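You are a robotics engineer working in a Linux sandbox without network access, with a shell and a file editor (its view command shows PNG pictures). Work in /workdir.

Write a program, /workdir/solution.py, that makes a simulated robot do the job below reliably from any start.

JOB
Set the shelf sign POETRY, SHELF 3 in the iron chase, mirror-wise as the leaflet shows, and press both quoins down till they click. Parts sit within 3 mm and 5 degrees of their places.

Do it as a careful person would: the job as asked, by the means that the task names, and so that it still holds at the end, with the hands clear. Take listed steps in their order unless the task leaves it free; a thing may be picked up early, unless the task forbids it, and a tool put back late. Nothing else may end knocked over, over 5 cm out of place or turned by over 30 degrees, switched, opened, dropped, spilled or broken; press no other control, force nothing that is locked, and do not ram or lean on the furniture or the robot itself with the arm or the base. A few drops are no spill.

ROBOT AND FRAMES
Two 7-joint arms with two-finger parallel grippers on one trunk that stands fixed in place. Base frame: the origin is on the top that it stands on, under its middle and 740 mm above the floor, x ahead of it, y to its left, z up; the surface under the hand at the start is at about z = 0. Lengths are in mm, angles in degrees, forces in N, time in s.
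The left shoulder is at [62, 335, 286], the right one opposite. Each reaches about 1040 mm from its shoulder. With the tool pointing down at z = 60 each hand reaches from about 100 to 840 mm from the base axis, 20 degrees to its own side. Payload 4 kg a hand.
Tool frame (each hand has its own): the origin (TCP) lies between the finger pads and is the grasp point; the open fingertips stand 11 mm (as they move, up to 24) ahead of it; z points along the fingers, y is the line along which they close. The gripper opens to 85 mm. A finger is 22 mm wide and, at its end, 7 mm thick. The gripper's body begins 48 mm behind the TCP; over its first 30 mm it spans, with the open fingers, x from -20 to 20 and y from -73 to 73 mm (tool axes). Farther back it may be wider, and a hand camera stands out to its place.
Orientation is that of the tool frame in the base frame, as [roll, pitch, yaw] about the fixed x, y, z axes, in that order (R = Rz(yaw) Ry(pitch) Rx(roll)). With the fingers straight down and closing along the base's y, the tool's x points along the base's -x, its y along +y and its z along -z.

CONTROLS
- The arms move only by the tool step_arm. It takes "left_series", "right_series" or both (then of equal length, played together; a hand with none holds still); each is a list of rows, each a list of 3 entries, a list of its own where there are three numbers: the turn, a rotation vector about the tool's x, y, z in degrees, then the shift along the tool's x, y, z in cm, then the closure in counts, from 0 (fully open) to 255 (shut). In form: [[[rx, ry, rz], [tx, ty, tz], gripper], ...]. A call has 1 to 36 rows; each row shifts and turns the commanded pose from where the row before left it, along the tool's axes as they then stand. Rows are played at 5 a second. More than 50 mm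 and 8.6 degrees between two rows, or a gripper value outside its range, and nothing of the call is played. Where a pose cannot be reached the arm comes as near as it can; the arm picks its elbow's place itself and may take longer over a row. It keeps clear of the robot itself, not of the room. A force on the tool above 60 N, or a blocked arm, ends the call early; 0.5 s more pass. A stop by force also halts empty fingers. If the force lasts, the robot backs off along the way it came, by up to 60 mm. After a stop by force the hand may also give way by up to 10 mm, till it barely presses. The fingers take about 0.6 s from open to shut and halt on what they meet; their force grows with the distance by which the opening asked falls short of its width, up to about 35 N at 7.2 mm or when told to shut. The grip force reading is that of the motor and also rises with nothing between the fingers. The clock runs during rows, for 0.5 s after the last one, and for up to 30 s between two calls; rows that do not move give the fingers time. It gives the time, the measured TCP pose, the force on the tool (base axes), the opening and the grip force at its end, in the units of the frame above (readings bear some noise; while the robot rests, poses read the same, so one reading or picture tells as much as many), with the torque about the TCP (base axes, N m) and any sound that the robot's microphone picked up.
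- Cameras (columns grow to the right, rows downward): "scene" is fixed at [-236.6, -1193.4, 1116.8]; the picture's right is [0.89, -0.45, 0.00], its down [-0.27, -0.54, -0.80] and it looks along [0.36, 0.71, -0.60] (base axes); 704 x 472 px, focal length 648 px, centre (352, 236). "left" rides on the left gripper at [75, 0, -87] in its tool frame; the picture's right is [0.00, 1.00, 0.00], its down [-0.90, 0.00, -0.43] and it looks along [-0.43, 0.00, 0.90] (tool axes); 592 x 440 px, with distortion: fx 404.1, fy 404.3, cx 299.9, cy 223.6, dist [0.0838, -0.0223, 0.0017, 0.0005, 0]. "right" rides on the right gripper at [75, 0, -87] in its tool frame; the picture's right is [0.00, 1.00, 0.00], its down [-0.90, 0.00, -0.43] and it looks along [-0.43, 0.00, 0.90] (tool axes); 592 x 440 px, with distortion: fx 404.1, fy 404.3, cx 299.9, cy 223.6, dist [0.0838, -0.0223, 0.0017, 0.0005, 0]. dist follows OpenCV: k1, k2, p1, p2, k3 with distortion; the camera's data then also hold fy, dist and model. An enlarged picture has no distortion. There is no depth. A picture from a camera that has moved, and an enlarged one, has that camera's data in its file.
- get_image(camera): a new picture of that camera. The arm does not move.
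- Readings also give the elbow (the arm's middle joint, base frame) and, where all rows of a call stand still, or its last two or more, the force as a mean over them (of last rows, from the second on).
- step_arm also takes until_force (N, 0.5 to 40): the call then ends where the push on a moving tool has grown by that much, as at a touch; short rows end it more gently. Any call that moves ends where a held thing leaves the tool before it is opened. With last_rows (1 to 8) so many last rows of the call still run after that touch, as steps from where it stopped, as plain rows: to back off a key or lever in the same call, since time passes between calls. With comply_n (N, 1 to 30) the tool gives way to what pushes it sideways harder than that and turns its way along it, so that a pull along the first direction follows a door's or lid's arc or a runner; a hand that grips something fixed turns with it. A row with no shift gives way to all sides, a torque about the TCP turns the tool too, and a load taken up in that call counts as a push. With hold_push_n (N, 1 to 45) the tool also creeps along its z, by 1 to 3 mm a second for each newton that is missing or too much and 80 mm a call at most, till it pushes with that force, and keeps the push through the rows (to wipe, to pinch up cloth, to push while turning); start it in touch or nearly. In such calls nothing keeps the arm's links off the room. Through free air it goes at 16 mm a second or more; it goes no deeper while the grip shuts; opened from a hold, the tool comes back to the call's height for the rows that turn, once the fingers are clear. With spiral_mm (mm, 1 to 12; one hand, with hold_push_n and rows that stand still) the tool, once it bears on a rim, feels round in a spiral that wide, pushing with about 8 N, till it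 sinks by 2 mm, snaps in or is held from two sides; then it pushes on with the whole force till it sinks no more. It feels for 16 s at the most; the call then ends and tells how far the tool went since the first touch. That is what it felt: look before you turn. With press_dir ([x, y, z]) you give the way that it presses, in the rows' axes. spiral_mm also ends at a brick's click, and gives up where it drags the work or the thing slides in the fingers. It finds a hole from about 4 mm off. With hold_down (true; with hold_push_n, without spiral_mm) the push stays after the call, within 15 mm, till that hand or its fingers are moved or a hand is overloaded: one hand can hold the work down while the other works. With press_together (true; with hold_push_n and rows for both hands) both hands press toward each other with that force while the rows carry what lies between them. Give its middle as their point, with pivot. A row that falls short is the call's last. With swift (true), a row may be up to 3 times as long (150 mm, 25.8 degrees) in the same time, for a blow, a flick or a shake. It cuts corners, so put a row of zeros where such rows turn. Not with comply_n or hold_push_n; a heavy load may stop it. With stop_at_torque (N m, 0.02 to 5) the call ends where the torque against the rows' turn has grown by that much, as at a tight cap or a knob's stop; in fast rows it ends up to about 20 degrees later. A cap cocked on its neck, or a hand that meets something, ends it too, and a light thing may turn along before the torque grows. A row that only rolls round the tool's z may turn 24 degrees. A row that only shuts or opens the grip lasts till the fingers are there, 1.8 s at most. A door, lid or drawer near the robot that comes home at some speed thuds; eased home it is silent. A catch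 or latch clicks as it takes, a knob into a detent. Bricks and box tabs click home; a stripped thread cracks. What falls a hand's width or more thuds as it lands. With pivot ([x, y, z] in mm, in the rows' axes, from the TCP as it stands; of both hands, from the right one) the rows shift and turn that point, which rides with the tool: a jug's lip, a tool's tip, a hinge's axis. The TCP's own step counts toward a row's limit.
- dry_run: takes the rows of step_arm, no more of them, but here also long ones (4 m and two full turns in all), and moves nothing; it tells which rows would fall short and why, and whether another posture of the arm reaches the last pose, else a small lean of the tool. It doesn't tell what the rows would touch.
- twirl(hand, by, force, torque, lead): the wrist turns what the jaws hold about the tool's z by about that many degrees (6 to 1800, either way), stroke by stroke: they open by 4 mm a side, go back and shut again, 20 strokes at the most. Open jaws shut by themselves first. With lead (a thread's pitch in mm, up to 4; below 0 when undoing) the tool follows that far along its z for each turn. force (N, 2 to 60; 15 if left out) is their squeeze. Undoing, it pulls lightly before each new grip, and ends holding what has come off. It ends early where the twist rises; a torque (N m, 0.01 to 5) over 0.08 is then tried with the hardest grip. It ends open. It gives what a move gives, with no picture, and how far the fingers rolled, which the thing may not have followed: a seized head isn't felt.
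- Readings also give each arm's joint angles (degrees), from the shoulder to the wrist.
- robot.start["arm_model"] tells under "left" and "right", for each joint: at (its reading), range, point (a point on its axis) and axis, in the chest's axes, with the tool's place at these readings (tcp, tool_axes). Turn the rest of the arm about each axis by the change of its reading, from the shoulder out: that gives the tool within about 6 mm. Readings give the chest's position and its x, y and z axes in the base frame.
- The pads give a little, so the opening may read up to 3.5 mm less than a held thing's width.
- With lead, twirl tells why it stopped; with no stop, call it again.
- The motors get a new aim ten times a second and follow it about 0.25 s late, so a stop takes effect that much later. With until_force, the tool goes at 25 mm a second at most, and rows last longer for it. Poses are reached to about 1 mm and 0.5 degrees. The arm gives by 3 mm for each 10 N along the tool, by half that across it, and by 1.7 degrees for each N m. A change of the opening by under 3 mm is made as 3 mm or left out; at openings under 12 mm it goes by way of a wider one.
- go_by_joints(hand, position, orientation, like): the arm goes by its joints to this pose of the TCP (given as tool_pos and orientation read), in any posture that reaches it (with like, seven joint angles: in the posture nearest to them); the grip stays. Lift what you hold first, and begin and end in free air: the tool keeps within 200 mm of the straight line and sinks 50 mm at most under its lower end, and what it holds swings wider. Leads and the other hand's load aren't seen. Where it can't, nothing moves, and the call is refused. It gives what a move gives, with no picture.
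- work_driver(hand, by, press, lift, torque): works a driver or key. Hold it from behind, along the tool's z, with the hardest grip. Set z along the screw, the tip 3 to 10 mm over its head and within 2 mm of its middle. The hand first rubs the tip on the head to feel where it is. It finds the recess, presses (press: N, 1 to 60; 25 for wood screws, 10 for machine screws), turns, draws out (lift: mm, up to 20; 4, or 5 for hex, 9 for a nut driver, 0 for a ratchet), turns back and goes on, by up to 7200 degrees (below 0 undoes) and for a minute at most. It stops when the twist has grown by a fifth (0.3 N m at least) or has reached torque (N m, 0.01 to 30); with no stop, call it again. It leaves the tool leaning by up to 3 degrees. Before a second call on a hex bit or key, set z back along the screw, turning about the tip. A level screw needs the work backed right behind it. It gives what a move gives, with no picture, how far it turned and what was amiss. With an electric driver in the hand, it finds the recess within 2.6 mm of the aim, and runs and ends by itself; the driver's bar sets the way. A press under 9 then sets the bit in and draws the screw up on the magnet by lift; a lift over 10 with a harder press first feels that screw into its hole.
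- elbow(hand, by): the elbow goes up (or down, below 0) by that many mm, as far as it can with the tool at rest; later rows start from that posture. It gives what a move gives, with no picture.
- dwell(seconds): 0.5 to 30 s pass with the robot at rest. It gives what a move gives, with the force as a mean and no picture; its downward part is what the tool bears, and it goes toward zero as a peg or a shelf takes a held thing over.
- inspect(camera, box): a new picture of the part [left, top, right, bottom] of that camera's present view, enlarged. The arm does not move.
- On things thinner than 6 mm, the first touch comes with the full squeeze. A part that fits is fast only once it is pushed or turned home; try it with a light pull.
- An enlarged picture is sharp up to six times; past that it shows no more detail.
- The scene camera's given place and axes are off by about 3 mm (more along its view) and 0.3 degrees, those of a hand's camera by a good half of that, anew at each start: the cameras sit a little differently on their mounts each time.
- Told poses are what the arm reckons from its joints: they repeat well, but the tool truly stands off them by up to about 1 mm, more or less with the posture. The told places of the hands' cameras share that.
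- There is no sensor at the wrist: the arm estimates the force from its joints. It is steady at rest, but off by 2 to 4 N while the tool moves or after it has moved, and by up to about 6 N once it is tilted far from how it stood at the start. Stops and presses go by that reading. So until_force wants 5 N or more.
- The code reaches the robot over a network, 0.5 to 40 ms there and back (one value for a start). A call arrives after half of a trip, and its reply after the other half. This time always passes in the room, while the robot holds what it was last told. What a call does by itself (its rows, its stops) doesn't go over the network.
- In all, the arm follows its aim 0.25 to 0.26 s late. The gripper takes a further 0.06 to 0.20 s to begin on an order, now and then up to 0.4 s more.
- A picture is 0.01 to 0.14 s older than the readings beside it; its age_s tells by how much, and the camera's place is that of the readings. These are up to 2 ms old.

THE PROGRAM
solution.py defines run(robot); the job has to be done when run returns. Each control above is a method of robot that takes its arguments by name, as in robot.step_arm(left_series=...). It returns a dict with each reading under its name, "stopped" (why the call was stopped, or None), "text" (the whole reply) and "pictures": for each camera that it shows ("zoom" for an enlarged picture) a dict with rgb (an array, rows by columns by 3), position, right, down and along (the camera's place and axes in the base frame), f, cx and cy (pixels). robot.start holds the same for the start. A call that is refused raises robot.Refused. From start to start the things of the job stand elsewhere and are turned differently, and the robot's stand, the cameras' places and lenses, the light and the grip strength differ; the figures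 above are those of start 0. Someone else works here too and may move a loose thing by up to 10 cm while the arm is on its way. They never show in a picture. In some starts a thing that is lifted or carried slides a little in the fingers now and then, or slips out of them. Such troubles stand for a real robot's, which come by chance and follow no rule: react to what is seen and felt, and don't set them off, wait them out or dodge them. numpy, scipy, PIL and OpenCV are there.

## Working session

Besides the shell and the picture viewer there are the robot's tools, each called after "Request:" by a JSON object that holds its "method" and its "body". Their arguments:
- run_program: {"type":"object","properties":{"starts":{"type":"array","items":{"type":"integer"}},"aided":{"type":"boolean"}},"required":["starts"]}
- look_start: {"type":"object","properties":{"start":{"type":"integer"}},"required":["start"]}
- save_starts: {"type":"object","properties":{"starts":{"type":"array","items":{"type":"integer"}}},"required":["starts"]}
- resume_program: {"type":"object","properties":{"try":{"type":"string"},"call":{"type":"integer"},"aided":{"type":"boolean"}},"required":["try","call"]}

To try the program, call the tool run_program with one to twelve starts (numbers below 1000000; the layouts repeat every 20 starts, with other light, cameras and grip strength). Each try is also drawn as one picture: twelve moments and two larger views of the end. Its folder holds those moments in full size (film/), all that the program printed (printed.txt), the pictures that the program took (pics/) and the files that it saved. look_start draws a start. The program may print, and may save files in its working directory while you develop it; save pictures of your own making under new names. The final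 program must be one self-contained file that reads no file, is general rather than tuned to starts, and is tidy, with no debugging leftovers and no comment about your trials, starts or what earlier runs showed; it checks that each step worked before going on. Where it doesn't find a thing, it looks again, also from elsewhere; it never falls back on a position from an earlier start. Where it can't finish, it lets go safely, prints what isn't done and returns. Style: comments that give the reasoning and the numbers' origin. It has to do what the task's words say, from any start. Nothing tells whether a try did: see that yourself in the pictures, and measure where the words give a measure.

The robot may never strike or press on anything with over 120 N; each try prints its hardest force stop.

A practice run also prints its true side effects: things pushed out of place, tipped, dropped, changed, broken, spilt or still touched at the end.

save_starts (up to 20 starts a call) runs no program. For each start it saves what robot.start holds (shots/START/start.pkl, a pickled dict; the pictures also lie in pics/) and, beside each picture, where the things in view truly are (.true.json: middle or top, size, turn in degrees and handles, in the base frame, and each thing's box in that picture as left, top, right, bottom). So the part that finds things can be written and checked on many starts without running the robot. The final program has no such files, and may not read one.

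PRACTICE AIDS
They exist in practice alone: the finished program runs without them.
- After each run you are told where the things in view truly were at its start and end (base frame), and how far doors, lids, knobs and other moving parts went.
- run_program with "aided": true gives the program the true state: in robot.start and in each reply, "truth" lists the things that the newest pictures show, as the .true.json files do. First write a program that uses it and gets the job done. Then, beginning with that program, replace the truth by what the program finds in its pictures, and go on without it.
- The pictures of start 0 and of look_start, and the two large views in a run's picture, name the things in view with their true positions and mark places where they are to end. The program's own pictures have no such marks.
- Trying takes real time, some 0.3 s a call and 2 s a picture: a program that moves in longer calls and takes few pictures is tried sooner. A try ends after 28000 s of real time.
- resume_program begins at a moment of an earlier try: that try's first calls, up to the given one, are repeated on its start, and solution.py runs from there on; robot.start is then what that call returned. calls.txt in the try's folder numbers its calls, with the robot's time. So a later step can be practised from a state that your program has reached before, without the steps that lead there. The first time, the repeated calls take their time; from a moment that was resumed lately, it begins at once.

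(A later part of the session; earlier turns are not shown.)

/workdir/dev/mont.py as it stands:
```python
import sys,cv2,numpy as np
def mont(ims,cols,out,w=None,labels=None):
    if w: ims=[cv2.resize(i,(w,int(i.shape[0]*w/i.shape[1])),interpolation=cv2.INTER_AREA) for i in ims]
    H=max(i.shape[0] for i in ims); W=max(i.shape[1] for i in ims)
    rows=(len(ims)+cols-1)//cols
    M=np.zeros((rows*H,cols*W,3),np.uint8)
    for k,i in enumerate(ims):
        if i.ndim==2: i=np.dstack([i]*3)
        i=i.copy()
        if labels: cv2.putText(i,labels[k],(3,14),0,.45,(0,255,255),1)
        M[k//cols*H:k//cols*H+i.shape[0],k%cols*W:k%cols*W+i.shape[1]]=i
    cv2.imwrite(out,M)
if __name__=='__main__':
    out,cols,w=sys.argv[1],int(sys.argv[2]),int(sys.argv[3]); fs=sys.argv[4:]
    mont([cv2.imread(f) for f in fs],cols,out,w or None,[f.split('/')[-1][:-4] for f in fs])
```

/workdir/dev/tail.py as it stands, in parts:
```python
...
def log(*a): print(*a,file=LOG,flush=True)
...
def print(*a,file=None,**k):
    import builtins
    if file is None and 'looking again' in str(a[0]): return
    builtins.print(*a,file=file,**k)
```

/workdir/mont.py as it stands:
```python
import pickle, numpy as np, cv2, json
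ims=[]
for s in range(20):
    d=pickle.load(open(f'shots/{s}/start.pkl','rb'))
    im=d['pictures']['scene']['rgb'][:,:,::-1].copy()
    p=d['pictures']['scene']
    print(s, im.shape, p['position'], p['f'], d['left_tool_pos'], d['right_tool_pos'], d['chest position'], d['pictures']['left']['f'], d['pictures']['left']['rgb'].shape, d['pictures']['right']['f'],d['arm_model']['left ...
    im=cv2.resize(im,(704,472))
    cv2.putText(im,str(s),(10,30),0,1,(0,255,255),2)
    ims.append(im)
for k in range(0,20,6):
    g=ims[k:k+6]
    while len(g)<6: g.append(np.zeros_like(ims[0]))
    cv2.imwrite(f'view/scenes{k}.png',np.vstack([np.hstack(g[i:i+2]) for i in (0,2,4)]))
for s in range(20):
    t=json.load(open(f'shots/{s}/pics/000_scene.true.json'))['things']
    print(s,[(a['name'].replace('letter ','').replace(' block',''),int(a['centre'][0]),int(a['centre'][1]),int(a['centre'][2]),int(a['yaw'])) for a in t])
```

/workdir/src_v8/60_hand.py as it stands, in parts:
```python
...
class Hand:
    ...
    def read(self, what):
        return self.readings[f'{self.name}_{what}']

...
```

```bash
cd /workdir && cat src/10_head.py src/20_geometry.py src/30_view.py src/40_things.py
```

```text
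"""Set POETRY / SHELF 3 in the iron chase, mirror-wise, and lock it with the quoins.

The hand cameras survey the table. In the leaflet's order, each part is then looked at
closely, picked up, measured in the fingers, lowered a little short of its place, slid
home against the wall and its neighbour, and checked; what is still short is pushed home.
Last, each quoin is pressed till it is heard to click, and the whole is looked over.

A part that has been moved or has fallen is sought anew. If it lies the wrong way up, or
where the grip for setting can't get at it, it is rolled over or taken to a free spot.

Lengths are in mm, angles in degrees, forces in N.
"""

import collections
import contextlib
import gc
import itertools

import cv2
import numpy as np
from scipy.ndimage import maximum_filter1d
from scipy.optimize import differential_evolution
from scipy.spatial import ConvexHull
from scipy.spatial.transform import Rotation


# ---------------------------------------------------------------------------
# Geometry. A frame is a 4 x 4 matrix; a box is (frame of its middle, size).
# ---------------------------------------------------------------------------

X, Y, Z = np.eye(3)


def spin(axis, degrees):
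    return Rotation.from_rotvec(np.asarray(axis, float) * degrees, degrees=True).as_matrix()


def frame(place=(0, 0, 0), axes=np.eye(3)):
    result = np.eye(4)
    result[:3, :3], result[:3, 3] = axes, place
    return result


def shifted(pose, by):
    """The pose moved by a vector of the frame that it is given in."""
    return frame(by) @ pose


def carry(pose, points):
    return np.asarray(points, float) @ pose[:3, :3].T + pose[:3, 3]


def angle_between(a, b):
    return np.degrees(Rotation.from_matrix(a[:3, :3].T @ b[:3, :3]).magnitude())


def squared(axes, to):
    """The axes, turned the shortest way that lays one of them along this direction."""
    nearest = axes[:, np.argmax(np.abs(to @ axes))]
    return Rotation.align_vectors([to], [nearest * np.sign(nearest @ to)])[0].as_matrix() @ axes


def heading(vector):
    return np.degrees(np.arctan2(vector[1], vector[0]))


def wrapped(degrees):
    return (degrees + 180) % 360 - 180


def box_between(low, high):
    low, high = np.array(low, float), np.array(high, float)
    return frame((low + high) / 2), np.abs(high - low)


def moved(pose, boxes):
    return [(pose @ middle, size) for middle, size in boxes]


def corners(box):
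    return carry(box[0], np.array(list(itertools.product((-.5, .5), repeat=3))) * box[1])


def clearance(first, second, enough=40.):
    """The least gap between two sets of boxes (separating axes; < 0 is overlap)."""
    if not first or not second:
        return enough
    (pose_a, size_a), (pose_b, size_b) = (map(np.array, zip(*s)) for s in (first, second))
    apart = pose_a[:, None, :3, 3] - pose_b[None, :, :3, 3]
    radii = (np.linalg.norm(size_a, axis=1)[:, None] + np.linalg.norm(size_b, axis=1)) / 2
    i, j = np.nonzero(np.linalg.norm(apart, axis=2) - radii < enough)
    if not len(i):
        return enough
    a, b = (pose[k, :3, :3].transpose(0, 2, 1) for pose, k in ((pose_a, i), (pose_b, j)))
    axes = np.concatenate([a, b, np.cross(a[:, :, None], b[:, None]).reshape(-1, 9, 3)], 1)
    length = np.linalg.norm(axes, axis=2)
    gap = np.abs(axes @ apart[i, j, :, None])
    for own, size in ((a, size_a[i]), (b, size_b[j])):
        gap -= np.abs(axes @ own.transpose(0, 2, 1)) @ size[:, :, None] / 2
    gap = np.where(length > 1e-3, gap[..., 0] / np.maximum(length, 1e-3), -np.inf)
    return min(enough, gap.max(1).min())


def behind(boxes, eye, points, margin=0.):
    """Which points the boxes, grown by the margin, hide from the eye."""
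    hidden = np.zeros(points.shape[:-1], bool)
    for pose, size in boxes:
        start = (eye - pose[:3, 3]) @ pose[:3, :3]
        ray = (points - eye) @ pose[:3, :3] + 1e-9
        one, other = ((side * (size / 2 + margin) - start) / ray for side in (-1, 1))
        enter, leave = np.minimum(one, other).max(-1), np.maximum(one, other).min(-1)
        hidden |= (enter < leave) & (enter < 1) & (leave > 0)
    return hidden


# ---------------------------------------------------------------------------
# Pictures, and fitting a model's edges to them
# ---------------------------------------------------------------------------

EDGE_STEP = .03     # slope per pixel that scores 0.5; grain makes about a fifth of it


class View:
    """One undistorted picture, with the camera's place and what blocks its sight."""

    def __init__(self, picture, eye, blockers=()):
        self.eye, self.blockers = np.array(eye, float), list(blockers)
        self.axes = np.array([picture['right'], picture['down'], picture['along']], float)
        self.focal = picture['f']
        self.centre = np.array([picture['cx'], picture['cy']]) - .5
        # Logarithms turn light and exposure into offsets, so that the two colour
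        # ratios show the material and hardly the shadows. The 8 tames dark grain.
        smooth = cv2.GaussianBlur(np.asarray(picture['rgb'], np.float32), (0, 0), .9)
        red, green, blue = cv2.split(np.log(smooth + 8))
        self.colour = cv2.merge([red - green, green - blue, green])
        # A step in the ratios counts double: shadows make steps in brightness only.
        weighted = self.colour * np.float32([2, 2, 1])
        self.slopes = [cv2.Sobel(weighted, cv2.CV_32F, 1 - k, k, scale=1 / 8) for k in (0, 1)]

    def project(self, points):
        local = (points - self.eye) @ self.axes.T
        return self.centre + self.focal * local[..., :2] / np.maximum(local[..., 2:], 1)

    def sees(self, points, blockers=(), margin=1.):
        pixels = self.project(points)
        seen = ((pixels > 2) & (pixels < np.array(self.colour.shape[1::-1]) - 3)).all(-1)
        seen[seen] = ~behind(self.blockers + list(blockers), self.eye, points[seen], margin)
        return seen

    @staticmethod
    def sample(image, pixels):
        return cv2.remap(image, pixels.astype(np.float32), None, cv2.INTER_LINEAR,
                         borderMode=cv2.BORDER_REPLICATE)

    def colour_at(self, points):
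        return self.sample(self.colour, self.project(points))

    def edge_strength(self, pixels, normals, inked):
        """0..1 for the step across the normals; an inked edge has to get lighter."""
        across = sum(self.sample(slope, pixels) * normals[:, None, k, None]
                     for k, slope in enumerate(self.slopes))
        step = np.where(inked[:, None], np.maximum(across[..., 2], 0) / 2,
                        np.linalg.norm(across, axis=2))
        return step / (step + EDGE_STEP)


class Outline:
    """Points along a model's edges, each with the normals of the two faces there."""

    def __init__(self, edges, spacing, least=1):
        rows = []
        for start, end, face, other_face, inked in edges:
            start, end = np.array(start, float), np.array(end, float)
            length = np.linalg.norm(end - start)
            count = max(1 if inked else least, round(length / spacing))
            rows += [(start + (end - start) * (k + .5) / count, (end - start) / length,
                      (face, other_face), inked) for k in range(count)]
        self.points, self.along, self.faces, self.inked = map(np.array, zip(*rows))

    def shown(self, view, pose, blockers=(), contour=False):
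        """The points in sight: where they are, their normals in the picture, their ink.

        With contour, only the ink's edges and those against the background count.
        """
        points = carry(pose, self.points)
        sight = (view.eye - points) @ pose[:3, :3]
        sight /= np.linalg.norm(sight, axis=1, keepdims=True)
        facing = (self.faces @ sight[:, :, None])[..., 0] > .03
        keep = facing.any(1) & view.sees(points, blockers)
        if contour:
            keep &= self.inked | ~facing.all(1)
        points = points[keep]
        along = view.project(points + self.along[keep] @ pose[:3, :3].T) - view.project(points)
        along /= np.linalg.norm(along, axis=1, keepdims=True) + 1e-9
        return points, along[:, ::-1] * (-1, 1), self.inked[keep]

    def contour_score(self, view, pose, blockers=()):
        """How well the contour fits. Unlike inner edges it shows in any light."""
        points, normals, inked = self.shown(view, pose, blockers, contour=True)
        if len(points) < 8:
            return 0.
        return view.edge_strength(view.project(points)[:, None], normals, inked).mean()


def ring(points, z, face=Z, inked=False):
    """The edges of a closed polygon at height z."""
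    return [((*a, z), (*b, z), face, face, inked)
            for a, b in zip(points, [*points[1:], points[0]])]


def rectangle(width, length):
    return [(x * width / 2, y * length / 2) for x, y in ((-1, -1), (1, -1), (1, 1), (-1, 1))]


def solid_edges(vertices):
    """The edges of the convex solid with these corners."""
    hull = ConvexHull(vertices)
    normals = hull.equations[:, :3]
    return [(*vertices[np.intersect1d(hull.simplices[i], hull.simplices[j])],
             normals[i], normals[j], False)
            for i, neighbours in enumerate(hull.neighbors) for j in neighbours
            if i < j and normals[i] @ normals[j] < .999]


def on_table(mm, degrees):
    """The freedoms of a thing at rest: (is it a turn, axis, how far to search)."""
    return [(False, X, mm), (False, Y, mm), (True, Z, degrees)]


def fit(views, outline, pose, freedoms, blockers=(), rounds=4):
    """The pose near this one that lays the outline on edges, and its score (0..1).

    Each round reads the edge strength along every point's normal once and then
    scores a whole grid of poses by table look-up. The readings are widened to the
    grid's pitch, so that no edge is stepped over; the next grid is a third as wide.
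    """
    def nudge(amounts):
        result = pose.copy()
        for (turns, axis, _), amount in zip(freedoms, amounts):
            if turns:
                result[:3, :3] = spin(axis, amount) @ result[:3, :3]
            else:
                result[:3, 3] += axis * amount
        return result

    reach = np.array([freedom[2] for freedom in freedoms], float)
    grid = np.array(list(itertools.product(np.linspace(-1, 1, 9), repeat=len(reach))))
    score = 0.
    for _ in range(rounds):
        total, count = np.zeros(len(grid)), 0
        probes = [nudge(amounts) @ np.linalg.inv(pose) for amounts in np.diag(reach) / 10]
        for view in views:
            points, normals, inked = outline.shown(view, pose, blockers)
            if len(points) < 8:
                continue
            pixels = view.project(points)
            rates = np.array([((view.project(carry(probe, points)) - pixels) * normals).sum(1)
                              for probe in probes]) * 10
            widest = np.abs(rates).sum(0)
            pitch = np.clip(widest.max() / 60, .1, 1)
            half = int(widest.max() / pitch) + 2
            offsets = np.arange(-half, half + 1) * pitch
            strength = view.edge_strength(pixels[:, None] + offsets[:, None] * normals[:, None],
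                                          normals, inked)
            strength = maximum_filter1d(strength, 2 * int(widest.mean() / 10 / pitch) + 1)
            columns = np.rint(grid @ rates / pitch).astype(int) + half
            total += strength[np.arange(len(points)), columns].sum(1)
            count += len(points)
        if not count:
            return pose, 0.
        # The slight pull to the middle leaves alone what the edges in sight don't fix.
        best = np.argmax(total / count - .004 * (grid ** 2).sum(1) * reach[0] / freedoms[0][2])
        pose, score = nudge(grid[best] * reach), total[best] / count
        reach /= 3
    return pose, score


# ---------------------------------------------------------------------------
# The things of the job. Their sizes are measured from enlarged pictures.
# A part's own axes are the leaflet's: x along the lines, y to the far wall, z up.
# ---------------------------------------------------------------------------

# The printing faces as seen from above (so mirrored), traced in tenths of a mm about
# the block's middle: outer edges anticlockwise, holes clockwise after the slash.
GLYPHS = {
    'P': '-48,136 -68,121 -84,90 -89,50 -81,7 -66,-18 -39,-37 -20,-42 44,-43 44,-144 89,-144 '
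         '89,144 -12,144 / -29,91 -6,99 44,99 44,4 -12,4 -36,18 -43,38 -41,74',
    'O': '0,145 -27,141 -57,128 -76,110 -97,69 -107,0 -97,-69 -76,-110 -57,-128 -27,-141 0,-145 '
         '27,-141 57,-128 76,-110 97,-69 107,0 97,69 76,110 57,128 27,141 / 0,99 25,94 46,75 '
         '59,43 63,0 59,-43 46,-75 25,-94 0,-99 -25,-94 -46,-75 -59,-43 -63,0 -59,43 -46,75 '
         '-25,94',
    'E': '-72,144 -72,99 38,99 38,25 -65,25 -65,-22 38,-22 38,-100 -78,-100 -78,-144 78,-144 '
         '78,144',
    'T': '-90,144 -90,100 -22,100 -22,-144 22,-144 22,100 90,100 90,144',
    'R': '-42,139 -67,122 -80,102 -87,48 -79,14 -65,-8 -42,-24 -96,-144 -49,-144 -1,-38 52,-38 '
         '52,-144 95,-144 95,144 -18,144 / -36,86 -13,98 52,98 52,13 -5,12 -28,18 -43,45 -43,68',
    'Y': '-99,144 -23,-25 -23,-144 23,-144 23,-25 99,144 53,144 0,26 -53,144',
    'S': '-12,145 -39,141 -64,127 -79,107 -87,76 -47,68 -38,87 -26,99 -12,104 21,101 35,92 '
         '41,79 38,55 30,44 14,35 -46,17 -69,3 -88,-24 -94,-66 -89,-96 -68,-125 -38,-140 '
         '2,-145 45,-137 70,-122 83,-104 94,-70 54,-60 43,-82 22,-98 4,-101 -34,-96 -47,-81 '
         '-50,-55 -40,-38 -25,-28 29,-11 56,3 76,24 84,49 82,91 67,121 33,141',
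    'H': '-108,144 -108,-144 -57,-144 -57,-21 57,-21 57,-144 108,-144 108,144 57,144 57,30 '
         '-57,30 -57,144',
    'L': '72,144 36,144 36,-100 -72,-100 -72,-144 72,-144',
    'F': '-75,144 -75,100 35,100 35,8 -71,8 -71,-37 35,-37 35,-144 75,-144 75,144',
    '3': '-16,145 -36,140 -56,129 -70,113 -77,95 -80,61 -75,40 -58,18 -36,4 -59,-6 -75,-22 '
         '-84,-42 -86,-76 -77,-107 -60,-128 -29,-142 11,-145 43,-136 65,-120 81,-93 86,-67 '
         '41,-60 29,-87 11,-99 -12,-100 -30,-89 -37,-72 -35,-42 -23,-28 -13,-23 24,-19 25,24 '
         '-9,28 -21,35 -30,50 -30,83 -16,97 5,101 27,89 37,65 84,68 72,107 53,129 20,144',
    'A': '-27,144 -109,-144 -66,-144 -45,-72 45,-72 66,-144 109,-144 27,144 / 0,92 33,-25 -33,-25',
    'N': '104,144 46,144 -60,-70 -60,144 -104,144 -104,-144 -46,-144 60,70 60,-144 104,-144',
}
LETTER_WIDTHS = {'P': 21.7, 'O': 25.1, 'E': 19.7, 'T': 22.2, 'R': 23.1, 'Y': 24.1, 'S': 22.4,
                 'H': 25.6, 'L': 18.3, 'F': 19.0, '3': 21.1, 'A': 26.1, 'N': 24.6}
RELIEF = 2.7            # a printing face stands this far above its block
LEAD_IN = (1.5, 2.4)    # the bevel round a quoin's foot: inward, upward


class Kind:
    """What a part looks like, and the turns that leave it as it was."""

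    def __init__(self, name, material, size):
        self.name, self.material, self.size = name, material, np.array(size, float)
        self.is_letter, self.is_quoin = name in GLYPHS, material in ('red', 'blue')
        self.vertices = corners((frame(), self.size))
        self.alike = [np.eye(3)]
        self.rests = [np.eye(3), spin(X, 90), spin(Y, 90)]
        ink = []
        if self.is_letter:
            self.vertices[:, 2] = np.minimum(self.vertices[:, 2], size[2] / 2 - RELIEF)
            self.glyph = [np.array([p.split(',') for p in line.split()], float) / 10
                          for line in GLYPHS[name].split('/')]
            ink = [edge for line in self.glyph for edge in ring(line, size[2] / 2, inked=True)]
            if name == 'O':
                self.alike.append(spin(Z, 180))
        elif self.is_quoin:
            foot, top = self.vertices[0::2], self.vertices[1::2]
            self.vertices = np.vstack([top, foot + LEAD_IN[1] * Z,
                                       foot - LEAD_IN[0] * np.sign(foot) * (X + Y)])
            self.alike.append(spin(Z, 180))
            self.rests.append(spin(X, 180))
        else:
            self.alike += [spin(axis, 180) for axis in (Z, X, Y)]
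        # Short edges get as many points as middling ones: they fix length and bevel.
        self.outline = Outline(solid_edges(self.vertices) + ink, 1.5 if ink else 5, least=8)


KINDS = {kind.name: kind for kind in [
    *(Kind(name, 'wood', (width, 34, 23)) for name, width in LETTER_WIDTHS.items()),
    Kind('quad', 'grey', (12, 34, 17)),
    Kind('word space', 'grey', (33, 34, 17)),
    Kind('long reglet', 'brown', (158.8, 14, 17)),
    Kind('short reglet', 'brown', (95.7, 14, 17)),
    Kind('blue quoin', 'blue', (43.7, 15, 20.8)),
    Kind('red quoin', 'red', (71.6, 15, 20.8))]}
LUMP = Kind('something', 'wood', (34, 34, 34))     # seen, but not recognised


class Part:
    def __init__(self, kind, pose):
        self.kind, self.pose = kind, pose
        self.examined = False       # only a close look tells bevels, and S from its reverse
        self.has_fallen = False     # then its pose is too unsure to set it straight away
        self.pushes = 0             # how often it was pushed home, or down, in the chase

    @property
    def place(self):
        return self.pose[:3, 3]

    @property
    def box(self):
        return self.pose, self.kind.size

    @property
    def is_flat(self):
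        return np.abs(self.pose[2, :3]).max() > .999

    @property
    def is_upright(self):
        return any(self.pose[2, :3] @ axes[:, 2] > .999 for axes in self.kind.alike)

    @property
    def top(self):
        return corners(self.box)[:, 2].max()

    def strays_from(self, pose):
        """How far its farthest corner is from where it would be at that pose."""
        return min(np.linalg.norm(corners((self.pose @ frame(axes=axes), self.kind.size))
                                  - corners((pose, self.kind.size)), axis=1).max()
                   for axes in self.kind.alike)


class Fixture:
    """A large thing that stays where it is; its origin lies on the table."""

    def __init__(self, size, edges, boxes, floor=0.):
        self.size, self.boxes, self.floor = np.array(size, float), boxes, floor
        self.outline = Outline(edges, 4, least=6)

    def covers(self, pose, points, margin=0.):
        local = carry(np.linalg.inv(pose), points)[..., :2]
        return (np.abs(local) < self.size / 2 + margin).all(-1)


def open_box(size, wall, floor, height, lugs=()):
    x, y = np.array(size) / 2
    boxes = [box_between((-x, -y, 0), (x, y, floor))]
    for side in (-1, 1):
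        boxes += [box_between((side * x, -y, 0), (side * (x - wall), y, height)),
                  box_between((-x, side * y, 0), (x, side * (y - wall), height))]
    edges = solid_edges(corners(box_between((-x, -y, 0), (x, y, height))))
    edges += ring(rectangle(2 * (x - wall), 2 * (y - wall)), height)
    for middle in lugs:
        boxes.append((frame((*middle, height / 2)), np.array([8.6, 8.6, height])))
        edges += ring(np.add(rectangle(8.6, 8.6), middle), height)
    return Fixture(size, edges, boxes, floor)


RIM = 15.                                   # the top of the chase's walls and lugs
RIGHT_WALL, FAR_WALL = 94.6, 55.6           # their inner faces, from the chase's middle
CHASE = open_box((217, 139), 13.9, 4, RIM,
                 lugs=[(-25.6, -51.3), (55.2, -51.3), (-90.3, -19.6), (-90.3, 33.2)])
TRAY = open_box((244, 155), 6, 6, 12)


def leaflet():
    """An A3 sheet that leans back by 28 degrees on an easel; the origin is on its foot."""
    lean = frame(axes=spin(Y, 28))
    sheet = carry(lean, [(0, y, z) for y, z in ((210, 297), (210, 2), (-210, 2), (-210, 297))])
    edges = [(a, b, -lean[:3, 0], -lean[:3, 0], False) for a, b in zip(sheet, sheet[1:])]
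    boxes = moved(lean, [box_between((0, -211, 0), (8, 211, 300))])
    return Fixture((0, 420), edges, boxes + [box_between((10, -211, 0), (195, 211, 6))])


LEAFLET = leaflet()

# The room, from the leaflet's foot but square to the base, as the table is. The table ends
# 200 mm behind the foot, at a wall that a wrist leaning outward could reach. To the sides it
# ends within 700 mm; beyond that, another desk's things may stand as high as the leaflet.
ROOM_BOXES = [box_between((200, -1000, 0), (300, 1000, 1000)),
              *(box_between((-650, side * 700, 0), (200, side * 1000, 270)) for side in (-1, 1))]

# What stands on the table of the robot itself: two arm pedestals and a camera mast.
ROBOT_BOXES = [*(box_between((20, side * 290, 0), (102, side * 372, 330)) for side in (-1, 1)),
               box_between((-42, -38, 0), (36, 38, 130))]
```

```bash
cd /workdir && cat dev/vv.py dev/tail.py dev/lib.py; ls runs | tail -40; grep -n "chase v" runs/045_start230/printed.txt | tail -12
```

```text
import sys; sys.path.insert(0,'/workdir/dev')
from lib import *
def scene_of(q):
    sc=Scene(); sc.chase,sc.leaflet,sc.trays=q['chase'],q['leaflet'],q['trays']
    for n,P,e in q['loose']: sc.loose.append(Part(KINDS.get(n,LUMP),P)); sc.loose[-1].examined=e
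    sc.forme=[Part(KINDS[n],P) for n,P in q['forme']]; return sc
def load(run,n):
    run=sorted(glob.glob(f'/workdir/runs/{run}*'))[0]
    d=pickle.load(open(f'{run}/v/{n}.pkl','rb')); c=d['pic']; c['rgb']=cv2.imdecode(c['rgb'],1)
    v=View(c,d['eye'],d['blockers']); v.rgb=c['rgb']; v.tool=d['tool']; v.table=d['table']
    return v,scene_of(d['scene'])
def overlay(v,sc,k=1,extra=()):
    im=cv2.resize(np.ascontiguousarray(v.rgb[:,:,::-1]),None,fx=k,fy=k,interpolation=cv2.INTER_CUBIC)
    if sc.chase is not None:
        draw(v.rgb,v,CHASE.outline,sc.chase,k,sc.forme_boxes(),im)
        for p in sc.forme: draw(v.rgb,v,p.kind.outline,sc.chase@p.pose,k,sc.forme_boxes(but=p),im,(255,255,0))
    for p in sc.loose+list(extra): draw(v.rgb,v,p.kind.outline,p.pose,k,(),im,(255,0,255))
    return im
COL={'red':(0,0,255),'blue':(255,0,0),'brown':(20,70,140),'grey':(160,160,160),'wood':(0,220,255),'table':(0,80,0)}
def chartim(ch):
    im=cv2.remap(np.ascontiguousarray(ch.view.rgb[:,:,::-1]),ch.view.project(ch.points).astype(np.float32),None,cv2.INTER_LINEAR); im[~ch.valid]//=3
    m=np.zeros_like(im)
    for k,c in COL.items(): m[ch.masks[k]&ch.valid]=c
    return np.hstack([im,m])[::-1].copy()
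if __name__=='__main__':
    # vv.py run [plain] n n n
    a=sys.argv[2:]; plain=a[0]=='p'; a=a[plain:]
    ims=[]
    for n in a:
        v,sc=load(sys.argv[1],n); ims.append(np.ascontiguousarray(v.rgb[:,:,::-1]) if plain else overlay(v,sc))
    mont(ims,min(3,len(ims)) if len(ims)!=4 else 2,'/workdir/view/a.png',labels=a)
# ---- dev tail
import pickle, os, time, glob, sys, traceback
np.set_printoptions(suppress=True,precision=1,linewidth=200)
LOG=open('log.txt','w'); NV=[0]; NC=[0]; T0=time.time(); JOB=[]; STAGE=[-1]
def log(*a): print(*a,file=LOG,flush=True)
def f1(v): return '('+' '.join(f'{x:.1f}' for x in np.ravel(v))+')'
def pp(P): return f1(P[:3,3])+f'h{heading(P[:3,0]):.1f}'+('' if P[2,2]>.999 else 'up'+f1(P[:3,2]))
def tp(P): return f1(P[:3,3])+f1(yaw_and_tilt(P))
class Spy:
    def __init__(s,r): s._r=r; s.start=r.start; s.Refused=r.Refused; s.t=r.start['time_s']
    def __getattr__(s,n):
        def f(**k):
            r=getattr(s._r,n)(**k); NC[0]+=1
            if n=='step_arm':
                s.t=r['time_s']; h='left' if 'left_series' in k else 'right'
                ex={a:b for a,b in r.items() if not a.startswith(('left','right','chest','text','time','pict','stopped','truth','head'))}
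                if r['stopped'] or ex: log(f'   #{NC[0]} t{s.t} STOP',h,(r['stopped'] or '').replace('the force on the tool changed by as much as was asked','touch').split(';')[0],ex or '',r[h+'_tool_pos'],r[h+'_contact_force'],r[h+'_opening'])
            if 'leant' in r['text']: log('   LEAN',n,f'#{NC[0]}',[l for l in r['text'].splitlines() if 'leant' in l])
            if n=='go_by_joints' and r['stopped']: log('   GBJ',r['text'][:200])
            if n=='dry_run' and 'every row is in reach' not in r['text']: log('   dry',r['text'][:160])
            return r
        return f
_view=Hand.view
def _v(self,zoom_on=None):
    pics=[]; op=self.picture
    def pic(*a): pics.append(op(*a)); return pics[-1]
    self.picture=pic; v=_view(self,zoom_on); del self.picture
    NV[0]+=1; v.n=NV[0]; os.makedirs('v',exist_ok=True); sc=JOB[0].scene
    c=dict(pics[-1]); c['rgb']=cv2.imencode('.png',np.ascontiguousarray(c['rgb']))[1]
    m=JOB[0].held
    pickle.dump(dict(pic=c,eye=v.eye,blockers=v.blockers,tool=self.pose,table=self.table,scene=dump_scene(sc),held=m and (m.part.kind.name,m.hold)),open(f'v/{v.n}.pkl','wb'))
    return v
Hand.view=_v
def dump_scene(sc): return dict(chase=sc.chase,leaflet=sc.leaflet,trays=list(sc.trays),loose=[(p.kind.name,p.pose,p.examined) for p in sc.loose],fallen=[p.has_fallen for p in sc.loose],forme=[(p.kind.name,p.pose) for p in sc.forme])
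def wrap(cls,name,after=None,before=None):
    f=getattr(cls,name)
    def g(self,*a,**k):
        b=before(self,*a,**k) if before else None
        try: r=f(self,*a,**k)
        except (Mishap,Stuck) as e:
            if not getattr(e,'told',0): log(f'  !! {name} #{NC[0]} v{NV[0]}',type(e).__name__,e); e.told=1
            raise
        if after: after(self,r,b,*a,**k)
        return r
    setattr(cls,name,g)
def save(self):
    n=len(self.scene.forme)
    if not self.held:
        os.makedirs('s',exist_ok=True); ms=self.missing
        pickle.dump(dict(scene=dump_scene(self.scene),hands=[(h.aim,h.counts,h.parked,h.eye,h.table) for h in self.hands],job=(ms and (ms.kind.name,ms.pose),self.in_doubt,[SLOTS.index(s) for s in self.locked])),open(f's/{NC[0]}.pkl','wb'))
    if n!=STAGE[0]:
        STAGE[0]=n; log(f'== {n} {SLOTS[n].kind.name if n<20 else "press"} call {NC[0]} t {self.hands[0].robot.t} real {time.time()-T0:.0f}')
wrap(Job,'step',before=save)
wrap(Job,'survey',after=lambda s,r,b,*a:log(' survey',f'v{NV[0]}','chase',None if s.scene.chase is None else pp(s.scene.chase),'trays',len(s.scene.trays),len(s.scene.loose),' '.join(p.kind.name[:5]+'(%d,%d)'%tuple(p.place[:2]) for p in s.scene.loose)))
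wrap(Job,'examine',before=lambda s,p,*a:list(s.scene.loose),after=lambda s,r,b,p,*a:log(' exam',f'v{NV[0]}',p.kind.name,pp(p.pose),'->',[q.kind.name+pp(q.pose)+'*'*q.examined for q in s.scene.loose if q not in b],'gone',[q.kind.name for q in b if q not in s.scene.loose and q is not p]))
wrap(Job,'hunt',before=lambda s,*a:(NC[0],NV[0]),after=lambda s,r,b,k,pl:log(f' HUNT #{b[0]} v{b[1]+1}-{NV[0]}',k.name,f1(pl),'->',r and pp(r.pose),FITS[-1]))
wrap(Job,'push_home',before=lambda s,p,sl:log(f' PUSH #{NC[0]}',p.kind.name,f1(sl.shortfall(p))))
wrap(Job,'shove',after=lambda s,r,b,p:log(f' DRAG #{NC[0]}',p.kind.name,f1(b),'->',f1(p.place)),before=lambda s,p:p.place)
wrap(Job,'put_back',before=lambda s:log(f' BACK #{NC[0]}'))
wrap(Job,'review',before=lambda s:log(f' REVIEW #{NC[0]}'))
wrap(Job,'press_quoin',before=lambda s,p,sl:log(f' PRESS #{NC[0]}',sl.kind.name))
for n in('bring_on','put_in_chase','put_on_table','find','park'): wrap(Job,n)
FITS=[]; _fit=fit
def fit(views,outline,pose,*a,**k):
    p,s=_fit(views,outline,pose,*a,**k); FITS.append(f'{s:.2f}'+f1((p-pose)[:2,3])+f'{angle_between(p,pose):.1f}'); SC[id(outline),tuple(np.round(p[:2,3],3))]=s; return p,s
SC={}
wrap(Scene,'refit_chase',after=lambda s,r,b,v,*a,turns=(0,):log('   chase',f'v{v.n}',*FITS[-len(turns):]))
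def offs(sc,p,sl):
    s=SC.get((id(p.kind.outline),tuple(np.round((sc.chase@p.pose)[:2,3],3))))
    return p.kind.name[:2]+f1([*(p.pose-sl.home)[:2,3],(wrapped(heading(p.pose[:3,0])-heading(sl.home[:3,0]))+90)%180-90])+('' if s is None else f'{s:.2f}'[1:])
def _fo(s,k): return ' '.join(offs(s,p,sl) for p,sl in list(zip(s.forme,SLOTS))[k:])
wrap(Job,'check_seat',after=lambda s,r,b,v,p,sl:log('   seat',offs(s.scene,p,sl),'DOUBT'*int(s.in_doubt)))
wrap(Job,'review',after=lambda s,r,b:log('   forme',_fo(s.scene,0)))
wrap(Scene,'measure',after=lambda s,r,b,v,p,re:r or log('   amiss',p.kind.name,f'v{v.n}',FITS[-1]))
wrap(Job,'pick_up',after=lambda s,r,b,move:log(' pick',f'#{NC[0]} v{NV[0]}',move.hand.name,tp(move.pick),'->',tp(move.put),'slot' if move.slot else 'spot','op',move.hand.read('opening'),f'w{move.width:.1f}','fit',FITS[-1]))
_ch=Job.check_hold
def _c(move,view):
    P=move.hand.pose@move.hold; p,sc=_fit([view],move.part.kind.outline,P,[(False,Z,5)]); _ch(move,view)
    log('   hold',move.part.kind.name[:5],f'v{view.n}',f'{sc:.2f}',f'sag {(P-p)[2,3]:.1f}')
Job.check_hold=staticmethod(_c)
def _lg(self,move):
    h=move.hand
    if move.slot: log('   put',f1((np.linalg.inv(self.scene.chase@move.slot.release)@h.pose@move.hold)[:3,3]),'F',h.read('contact_force'),'op',h.read('opening'))
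wrap(Job,'let_go',before=_lg)
def _fin(self):
wrap(Job,'wind_up',before=_fin)
def RESUME(robot):
    ds=[pickle.load(open(f,'rb')) for f in open('/workdir/dev/resume.txt').read().split()]
    return min(ds,key=lambda d:sum(np.linalg.norm(x[0][:3,3]-robot.start[h+'_tool_pos']) for h,x in zip(('left','right'),d['hands'])))
_init=Job.__init__
def _i(self,robot):
    _init(self,Spy(robot)); JOB[:]=[self]
    if robot.start['time_s']>0:
        d=RESUME(robot); sc=self.scene; q=d['scene']
        sc.chase,sc.leaflet,sc.trays=q['chase'],q['leaflet'],q['trays']
        for k,(n,P,e) in enumerate(q['loose']): sc.loose.append(Part(KINDS.get(n,LUMP),P)); sc.loose[-1].examined=e; sc.loose[-1].has_fallen=q.get('fallen',[0]*99)[k]
        sc.forme=[Part(KINDS[n],P) for n,P in q['forme']]
        for h,x in zip(self.hands,d['hands']): h.aim,h.counts,h.parked,h.eye,h.table=x
        ms,self.in_doubt,lk=d.get('job',(None,False,[])); self.missing=ms and Part(KINDS[ms[0]],ms[1]); self.locked=[SLOTS[k] for k in lk]
Job.__init__=_i

_mv=Hand.move
def _m(self,poses,*a,**k):
    r=_mv(self,poses,*a,**k)
    if r=='it fell short': log('   SHORT',self.name,'want',tp(poses[-1]),'got',tp(self.pose),'j',self.read('joint angles'),self.readings['text'][:200].replace('\n','|'))
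    return r
Hand.move=_m

def print(*a,file=None,**k):
    import builtins
    if file is None and 'looking again' in str(a[0]): return
    builtins.print(*a,file=file,**k)
import glob,pickle,json,sys,time
for f in sorted(glob.glob('/workdir/src/*.py')): exec(compile(open(f).read(),f,'exec'))
np.set_printoptions(suppress=True,precision=2,linewidth=200)
from mont import mont
def undist(c):
    if 'dist' not in c: return c
    K=np.array([[c['f'],0,c['cx']-.5],[0,c['fy'],c['cy']-.5],[0,0,1]]); K2=K.copy(); K2[1,1]=c['f']
    d=dict(c); d['rgb']=cv2.undistort(np.ascontiguousarray(c['rgb']),K,np.array(c['dist']),None,K2); del d['dist']; return d
def tool(r,h): return frame(r[h+'_tool_pos'],Rotation.from_euler('xyz',r[h+'_orientation'],degrees=True).as_matrix())
def draw(rgb,view,outline,pose,k=1,blockers=(),im=None,col=(0,255,0)):
    if im is None: im=cv2.resize(np.ascontiguousarray(rgb[:,:,::-1]),None,fx=k,fy=k,interpolation=cv2.INTER_CUBIC)
    p,n,i=outline.shown(view,pose,blockers)
    for u in view.project(p): cv2.circle(im,tuple(np.rint(((u+.5)*k-.5)*16).astype(int)),10,col,-1,cv2.LINE_AA,4)
    return im
def pad_outline_dev():
    yi,yo,zt,zb,x=44.3,49.6,7.8,-26.3,11
    E=[]
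    for s in(1,-1):
        q=[(x,s*yi,zb),(x,s*yi,zt-2),(x,s*yo,zt-2),(x,s*yo,zb)]
        E+=[(q[0],q[1],X,X,False),(q[2],q[3],X,X,False)]+[(q[3],q[0],X,X,False)]*3+[((x,s*yi,zt),(x,s*yo,zt),X,X,False)]*2
    return Outline(E,1.)
def calib(pic,T):
    c=dict(undist(pic))
    for k in('right','down','along'): c[k]=np.array(c[k])@T[:3,:3]
    P,s=max((fit([View(c,(75,0,-86.8))],pad_outline_dev(),frame(z*Z),[(False,a,5) for a in(X,Y,Z)],rounds=5) for z in(-4,0,4)),key=lambda r:r[1])
    return np.array([75,0,-86.8])-P[:3,3],s
def truth(n):
    T={}
    for f in glob.glob(f'/workdir/shots/{n%20}/pics/*.true.json'):
        for t in json.load(open(f))['things']: T[(t['name'],tuple(t['centre']))]=t
    return list(T.values())
def kname(n):
    if n.startswith('letter'): return n.split()[1].upper()
    return {'narrow quad':'quad','word space block':'word space','figure three block':'3'}.get(n,n)
NEED=sorted(list('POETRYSHELF3AN')+['quad','quad','word space','long reglet','long reglet','short reglet','red quoin','blue quoin'])
def compare(sc,s,quiet=False):
    import collections
    got=collections.Counter(p.kind.name for p in sc.loose); need=collections.Counter(NEED); msg=[]; E=[]
    for t in truth(s):
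        n=kname(t['name'])
        if n=='iron chase':
            msg.append('chase %s %.1f'%((sc.chase[:2,3]-t['centre'][:2]).round(1),wrapped(heading(sc.chase[:3,0])-t['yaw'])) if sc.chase is not None else 'NO CHASE'); continue
        c=[p for p in sc.loose if p.kind.name==n and np.linalg.norm(p.place[:2]-t['centre'][:2])<12]
        if not c: msg.append(f'MISS {n} {t["centre"]}'); continue
        p=c[0]; e=p.place-t['centre']; a=min(angle_between(p.pose,frame(axes=spin(Z,t['yaw'])@q)) for q in p.kind.alike); E.append((np.linalg.norm(e[:2]),min(a,abs(180-a),abs(90-a))))
        if np.linalg.norm(e)>3 or a>5: msg.append(f'{n} {e.round(1)} {a:.0f}')
    print(s,'missing',dict(need-got),'extra',[(p.kind.name,p.place[:2].round().tolist()) for p in sc.loose if p.kind.name in (got-need)],'trays',len(sc.trays),'leaf',None if sc.leaflet is None else (sc.leaflet[:2,3].round().tolist(),float(round(heading(sc.leaflet[:3,0]),1))),'err',np.mean(E,0),np.max(E,0),msg)
040_start200
040_start201
040_start202
040_start203
040_start204
040_start205
040_start206
040_start207
040_start208
040_start209
041_start210
041_start211
041_start212
041_start213
041_start214
041_start215
041_start216
041_start217
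041_start218
041_start219
042_start220
042_start221
042_start222
042_start223
042_start224
042_start225
042_start226
042_start227
042_start228
042_start229
043_start228
044_start228
045_start228
045_start230
045_start231
045_start234
045_start237
045_start238
045_start246
045_start247
```

```bash
cd /workdir && tail -30 runs/045_start230/log.txt; python3 dev/vv.py 045_start230 113 114 115 116
```

```text
   chase v103 0.84(-0.9 -0.1)0.1
   put (0.7 0.3 1.6) F [-2.7, -0.7, 0.4] op 13.9
   chase v104 0.81(0.2 0.3)0.2
   seat bl(0.3 0.5 0.1).89 
== 19 red quoin call 590 t 721.3 real 650
 exam v106 red quoin (177.0 -107.8 7.5)h148.9up(0.5 0.9 0.0) -> ['red quoin(175.6 -106.2 7.5)h149.7up(0.5 0.9 0.0)*'] gone []
 pick #604 v107 left (180.8 -97.1 20.7)(60.1 -30.0) -> (177.3 -123.6 20.2)(15.7 60.0) spot op 72.0 w71.6 fit 0.84(1.0 1.7)0.4
 exam v109 red quoin (190.6 -119.9 10.4)h106.0 -> ['red quoin(192.3 -119.6 10.4)h-73.8*'] gone []
 pick #623 v110 left (192.2 -120.0 39.5)(-73.7 0.0) -> (375.5 -62.2 46.7)(265.1 0.0) slot op 13.9 w15.0 fit 0.86(-0.1 -0.4)0.0
   hold red q v111 0.81 sag -0.8
   chase v111 0.80(0.6 0.2)0.5
   put (-0.5 0.8 3.3) F [-1.6, -2.4, 2.6] op 13.9
   chase v112 0.81(-0.6 -1.1)0.4
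   seat re(0.8 0.1 0.0).90 DOUBT
== 20 press call 632 t 761.3 real 685
 REVIEW #632
   chase v113 0.82(-0.4 0.1)0.2
   forme qu(0.5 0.3 -0.4).92 P(0.2 0.1 0.5).79 O(0.2 0.1 0.3).77 E(0.5 -0.0 0.3).74 T(0.7 -0.0 1.3).75 R(0.8 -0.1 1.5).76 Y(1.1 -0.0 0.0).83 qu(0.9 0.0 0.0).92 lo(0.3 0.2 0.1).91 S(0.3 0.1 -0.3).82 H(0.3 0.0 -0.2).80 E(0.2 0.2 0.0).81 L(0.1 -0.1 -0.3).77 F(0.2 -0.1 -0.2).81 wo(0.5 0.0 0.0).91 3(0.4 -0.2 0.6).84 lo(0.6 -0.4 0.1).91 sh(0.6 -0.5 -0.1).90 bl(-0.5 -0.3 -0.2).90 re(0.6 -0.8 -0.8).91
 PRESS #635 blue quoin
   chase v114 0.79(0.8 0.7)0.3
   #640 t770.3 STOP left stopped in row 1 (left hand): touch  [311.2, -159.1, 49.7] [-0.9, 0.6, 1.8] 0.0
   #642 t774.5 STOP left  {'heard': 'snap'} [311.1, -160.1, 48.5] [-5.4, 10.8, 31.4] 0.0
 PRESS #643 red quoin
   chase v115 0.79(0.2 7.4)0.2
   #648 t782.3 STOP left stopped in row 1 (left hand): touch  [375.9, -62.7, 50.0] [0.6, -0.3, 0.3] 0.0
   #649 t784.4 STOP left  {'heard': 'snap'} [376.4, -63.0, 48.6] [-2.2, 4.4, 21.6] 0.0
 REVIEW #650
   chase v116 0.64(-0.4 -4.4)0.2
   forme qu(-3.8 0.2 -0.1).92 P(-4.2 -0.0 -0.0).82 O(-3.9 0.1 2.2).79 E(-3.9 0.2 -0.4).77 T(-3.5 0.1 0.5).78 R(-3.7 0.2 -0.2).78 Y(-3.3 0.2 0.0).85 qu(-3.4 0.4 1.1).92 lo(-3.7 0.4 -0.0).91 S(-4.1 0.2 -0.4).83 H(-4.2 0.2 0.9).77 E(-4.1 0.1 0.2).79 L(-4.4 0.1 0.0).80 F(-4.5 0.1 -0.2).80 wo(-2.4 0.2 -2.1).92 3(-4.2 0.1 0.0).84 lo(-3.8 -0.1 -0.1).89 sh(-3.8 -0.1 0.0).89 bl(-4.0 0.3 -0.2).90 re(-3.9 -0.6 -0.1).92
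== END call 653 t 787.1 real 723 locked 2 peak 368396
```

```bash
cd /workdir && python3 - <<'E'
import glob,re
import numpy as np
rows=[]
for f in sorted(glob.glob('runs/0[2-4]*/log.txt')):
    L=open(f).read().splitlines()
    for i,l in enumerate(L):
        m=re.match(r'\s+chase v(\d+) ([\d.]+)\((\S+) (\S+)\)([\d.]+)$',l)
        if m:
            s,dx,dy,a=map(float,m.groups()[1:])
            rows.append((np.hypot(dx,dy),s,a,f.split('/')[1],m.group(1),L[i-1][:30].strip(),L[i+1][:40].strip() if i+1<len(L) else ''))
d=np.array([r[0] for r in rows]); print(len(d),np.percentile(d,[50,90,99,99.9]))
for r in sorted(rows,reverse=True)[:40]: print('%.1f %.2f %.1f'%r[:3],*r[3:],sep=' | ')
E
```

```text
2105 [0.53851648 1.42126704 2.49879271 7.0923082 ]
8.9 0.74 0.5 | 028_start55 | 196 | REVIEW #1041 | forme qu(0.4 0.1 -0.1).89 P(-0.1 0.3
7.7 0.77 0.7 | 028_start55 | 195 | PRESS #1034 red quoin | #1039 t1423.4 STOP right stopped in r
7.4 0.79 0.2 | 045_start230 | 115 | PRESS #643 red quoin | #648 t782.3 STOP left stopped in row
4.4 0.64 0.2 | 045_start230 | 116 | REVIEW #650 | forme qu(-3.8 0.2 -0.1).92 P(-4.2 -0.
3.6 0.80 0.4 | 034_start57 | 84 | hold blue  v84 0.77 sag -1. | #459 t871.3 STOP right  {'stops so fa
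3.1 0.78 0.3 | 045_start238 | 55 | hold H v55 0.73 sag -0.5 | put (-0.7 -0.5 3.5) F [-4.2, 7.5, -0.
3.1 0.78 0.5 | 045_start237 | 28 | hold T v28 0.78 sag 1.0 | put (-0.3 -0.5 1.3) F [-3.1, 4.4, 0.6
3.0 0.77 0.1 | 037_start68 | 25 | hold quad v25 0.74 sag -0.7 | put (0.6 0.9 0.8) F [-2.9, 5.8, -0.3]
3.0 0.77 0.4 | 026_start30 | 20 | hold O v20 0.77 sag 0.1 | put (0.4 -1.5 3.2) F [5.1, -3.7, 0.3]
2.9 0.76 0.5 | 045_start237 | 32 | hold R v32 0.64 sag -0.3 | put (2.3 -0.1 2.5) F [-3.0, 2.2, 0.8]
2.9 0.80 0.0 | 027_start41 | 40 | hold quad v40 0.81 sag -0.6 | put (1.5 0.4 1.4) F [-2.2, 0.9, 0.1]
2.8 0.80 0.0 | 027_start40 | 93 | hold blue  v93 0.82 sag 0.1 | put (-0.2 0.1 8.2) F [-1.0, 1.5, 1.7]
2.8 0.76 0.2 | 036_start61 | 42 | hold quad v42 0.84 sag 0.5 | put (1.2 -0.2 1.8) F [-4.1, 2.1, -1.0
2.8 0.79 0.0 | 045_start230 | 20 | hold O v20 0.76 sag -1.2 | put (0.2 -0.4 2.5) F [3.7, -3.8, -2.2
2.7 0.84 0.3 | 026_start29 | 34 | hold R v34 0.66 sag 0.6 | put (-0.1 -0.6 0.7) F [-3.9, 3.4, 5.1
2.6 0.80 0.2 | 023_start28 | 144 | hold1 blue  v144 0.82 d (0. | put (0.2 -0.5 3.2) F [0.1, -0.9, 0.6]
2.6 0.82 0.0 | 045_start246 | 51 | hold S v51 0.62 sag -0.1 | put (-0.6 -0.4 8.4) F [-2.6, 6.6, -2.
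2.6 0.81 0.4 | 027_start46 | 32 | hold R v32 0.71 sag 1.2 | put (0.3 0.1 1.4) F [-1.7, 2.5, 1.7]
2.6 0.83 0.2 | 045_start246 | 59 | hold E v59 0.72 sag -0.6 | put (1.0 0.0 3.5) F [-5.0, 2.7, -0.6]
2.6 0.82 0.0 | 026_start29 | 63 | hold L v63 0.80 sag -0.1 | put (-0.2 -0.3 2.5) F [-4.2, 7.1, 3.7
2.5 0.82 0.1 | 036_start61 | 118 | hold red q v118 0.81 sag -1 | put (0.1 0.7 3.3) F [0.9, -0.2, 0.5]
2.5 0.78 0.1 | 037_start65 | 43 | hold P v43 0.79 sag 0.2 | put (-0.5 0.1 0.3) F [-4.7, 5.9, 1.9]
2.5 0.82 0.0 | 027_start41 | 75 | hold 3 v75 0.73 sag -0.4 | put (1.3 1.1 2.8) F [-2.1, 4.4, -1.2]
2.4 0.81 0.1 | 045_start238 | 117 | REVIEW #621 | forme qu(0.6 -0.2 -0.2).92 P(0.0 -0.1
2.4 0.79 0.2 | 027_start30 | 20 | hold O v20 0.76 sag -1.1 | put (0.5 -0.8 2.2) F [4.8, -4.7, 0.2]
2.4 0.80 0.2 | 036_start64 | 51 | hold S v51 0.66 sag -0.6 | put (0.4 0.5 4.3) F [-2.1, 3.2, 0.1]
2.3 0.80 0.3 | 037_start66 | 103 | REVIEW #514 | forme qu(0.0 0.5 0.6).91 P(-0.6 0.3 0
2.3 0.79 0.1 | 026_start28 | 93 | hold blue  v93 0.78 sag 0.2 | put (-0.0 -0.7 3.7) F [0.4, -1.4, 0.8
2.3 0.71 0.1 | 028_start55 | 155 | hold 3 v155 0.63 sag -0.6 | put (0.1 0.4 4.6) F [-3.8, 3.0, -0.1]
2.3 0.84 0.1 | 037_start66 | 153 | hold red q v153 0.81 sag -1 | put (0.2 -0.3 3.0) F [-2.0, -0.3, 0.9
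2.3 0.83 0.2 | 037_start69 | 166 | PRESS #874 red quoin | #879 t1115.5 STOP right stopped in ro
2.3 0.81 0.1 | 037_start69 | 33 | hold E v33 0.78 sag -0.6 | put (-0.0 1.0 1.5) F [-3.3, 7.0, 0.8]
2.3 0.76 0.6 | 027_start40 | 101 | hold red q v101 0.82 sag 0. | put (0.7 -0.1 3.7) F [-0.2, -1.2, 1.7
2.3 0.82 0.1 | 045_start246 | 20 | hold O v20 0.80 sag 0.2 | put (1.6 -0.3 1.4) F [-3.4, 1.9, -1.0
2.3 0.78 0.2 | 045_start238 | 16 | hold P v16 0.76 sag -0.3 | put (-0.5 -0.5 1.3) F [-6.2, 7.7, 0.8
2.3 0.79 0.1 | 026_start29 | 38 | hold Y v38 0.68 sag -0.7 | put (0.7 0.4 5.5) F [-4.6, 3.2, 1.0]
2.3 0.78 0.1 | 045_start238 | 59 | REVIEW #288 | forme qu(0.2 -0.3 0.7).91 P(-0.4 -0.2
2.3 0.75 0.5 | 028_start55 | 174 | hold short v174 0.80 sag 1. | put (-0.3 -1.1 7.5) F [-4.1, 2.8, 1.0
2.2 0.80 0.3 | 027_start44 | 40 | hold quad v40 0.76 sag 0.0 | put (0.8 -0.9 2.1) F [-4.1, 4.3, 0.6]
2.2 0.80 0.5 | 026_start28 | 69 | hold F v69 0.52 sag -0.9 | put (0.0 0.1 3.0) F [-2.4, 5.5, -1.6]
```

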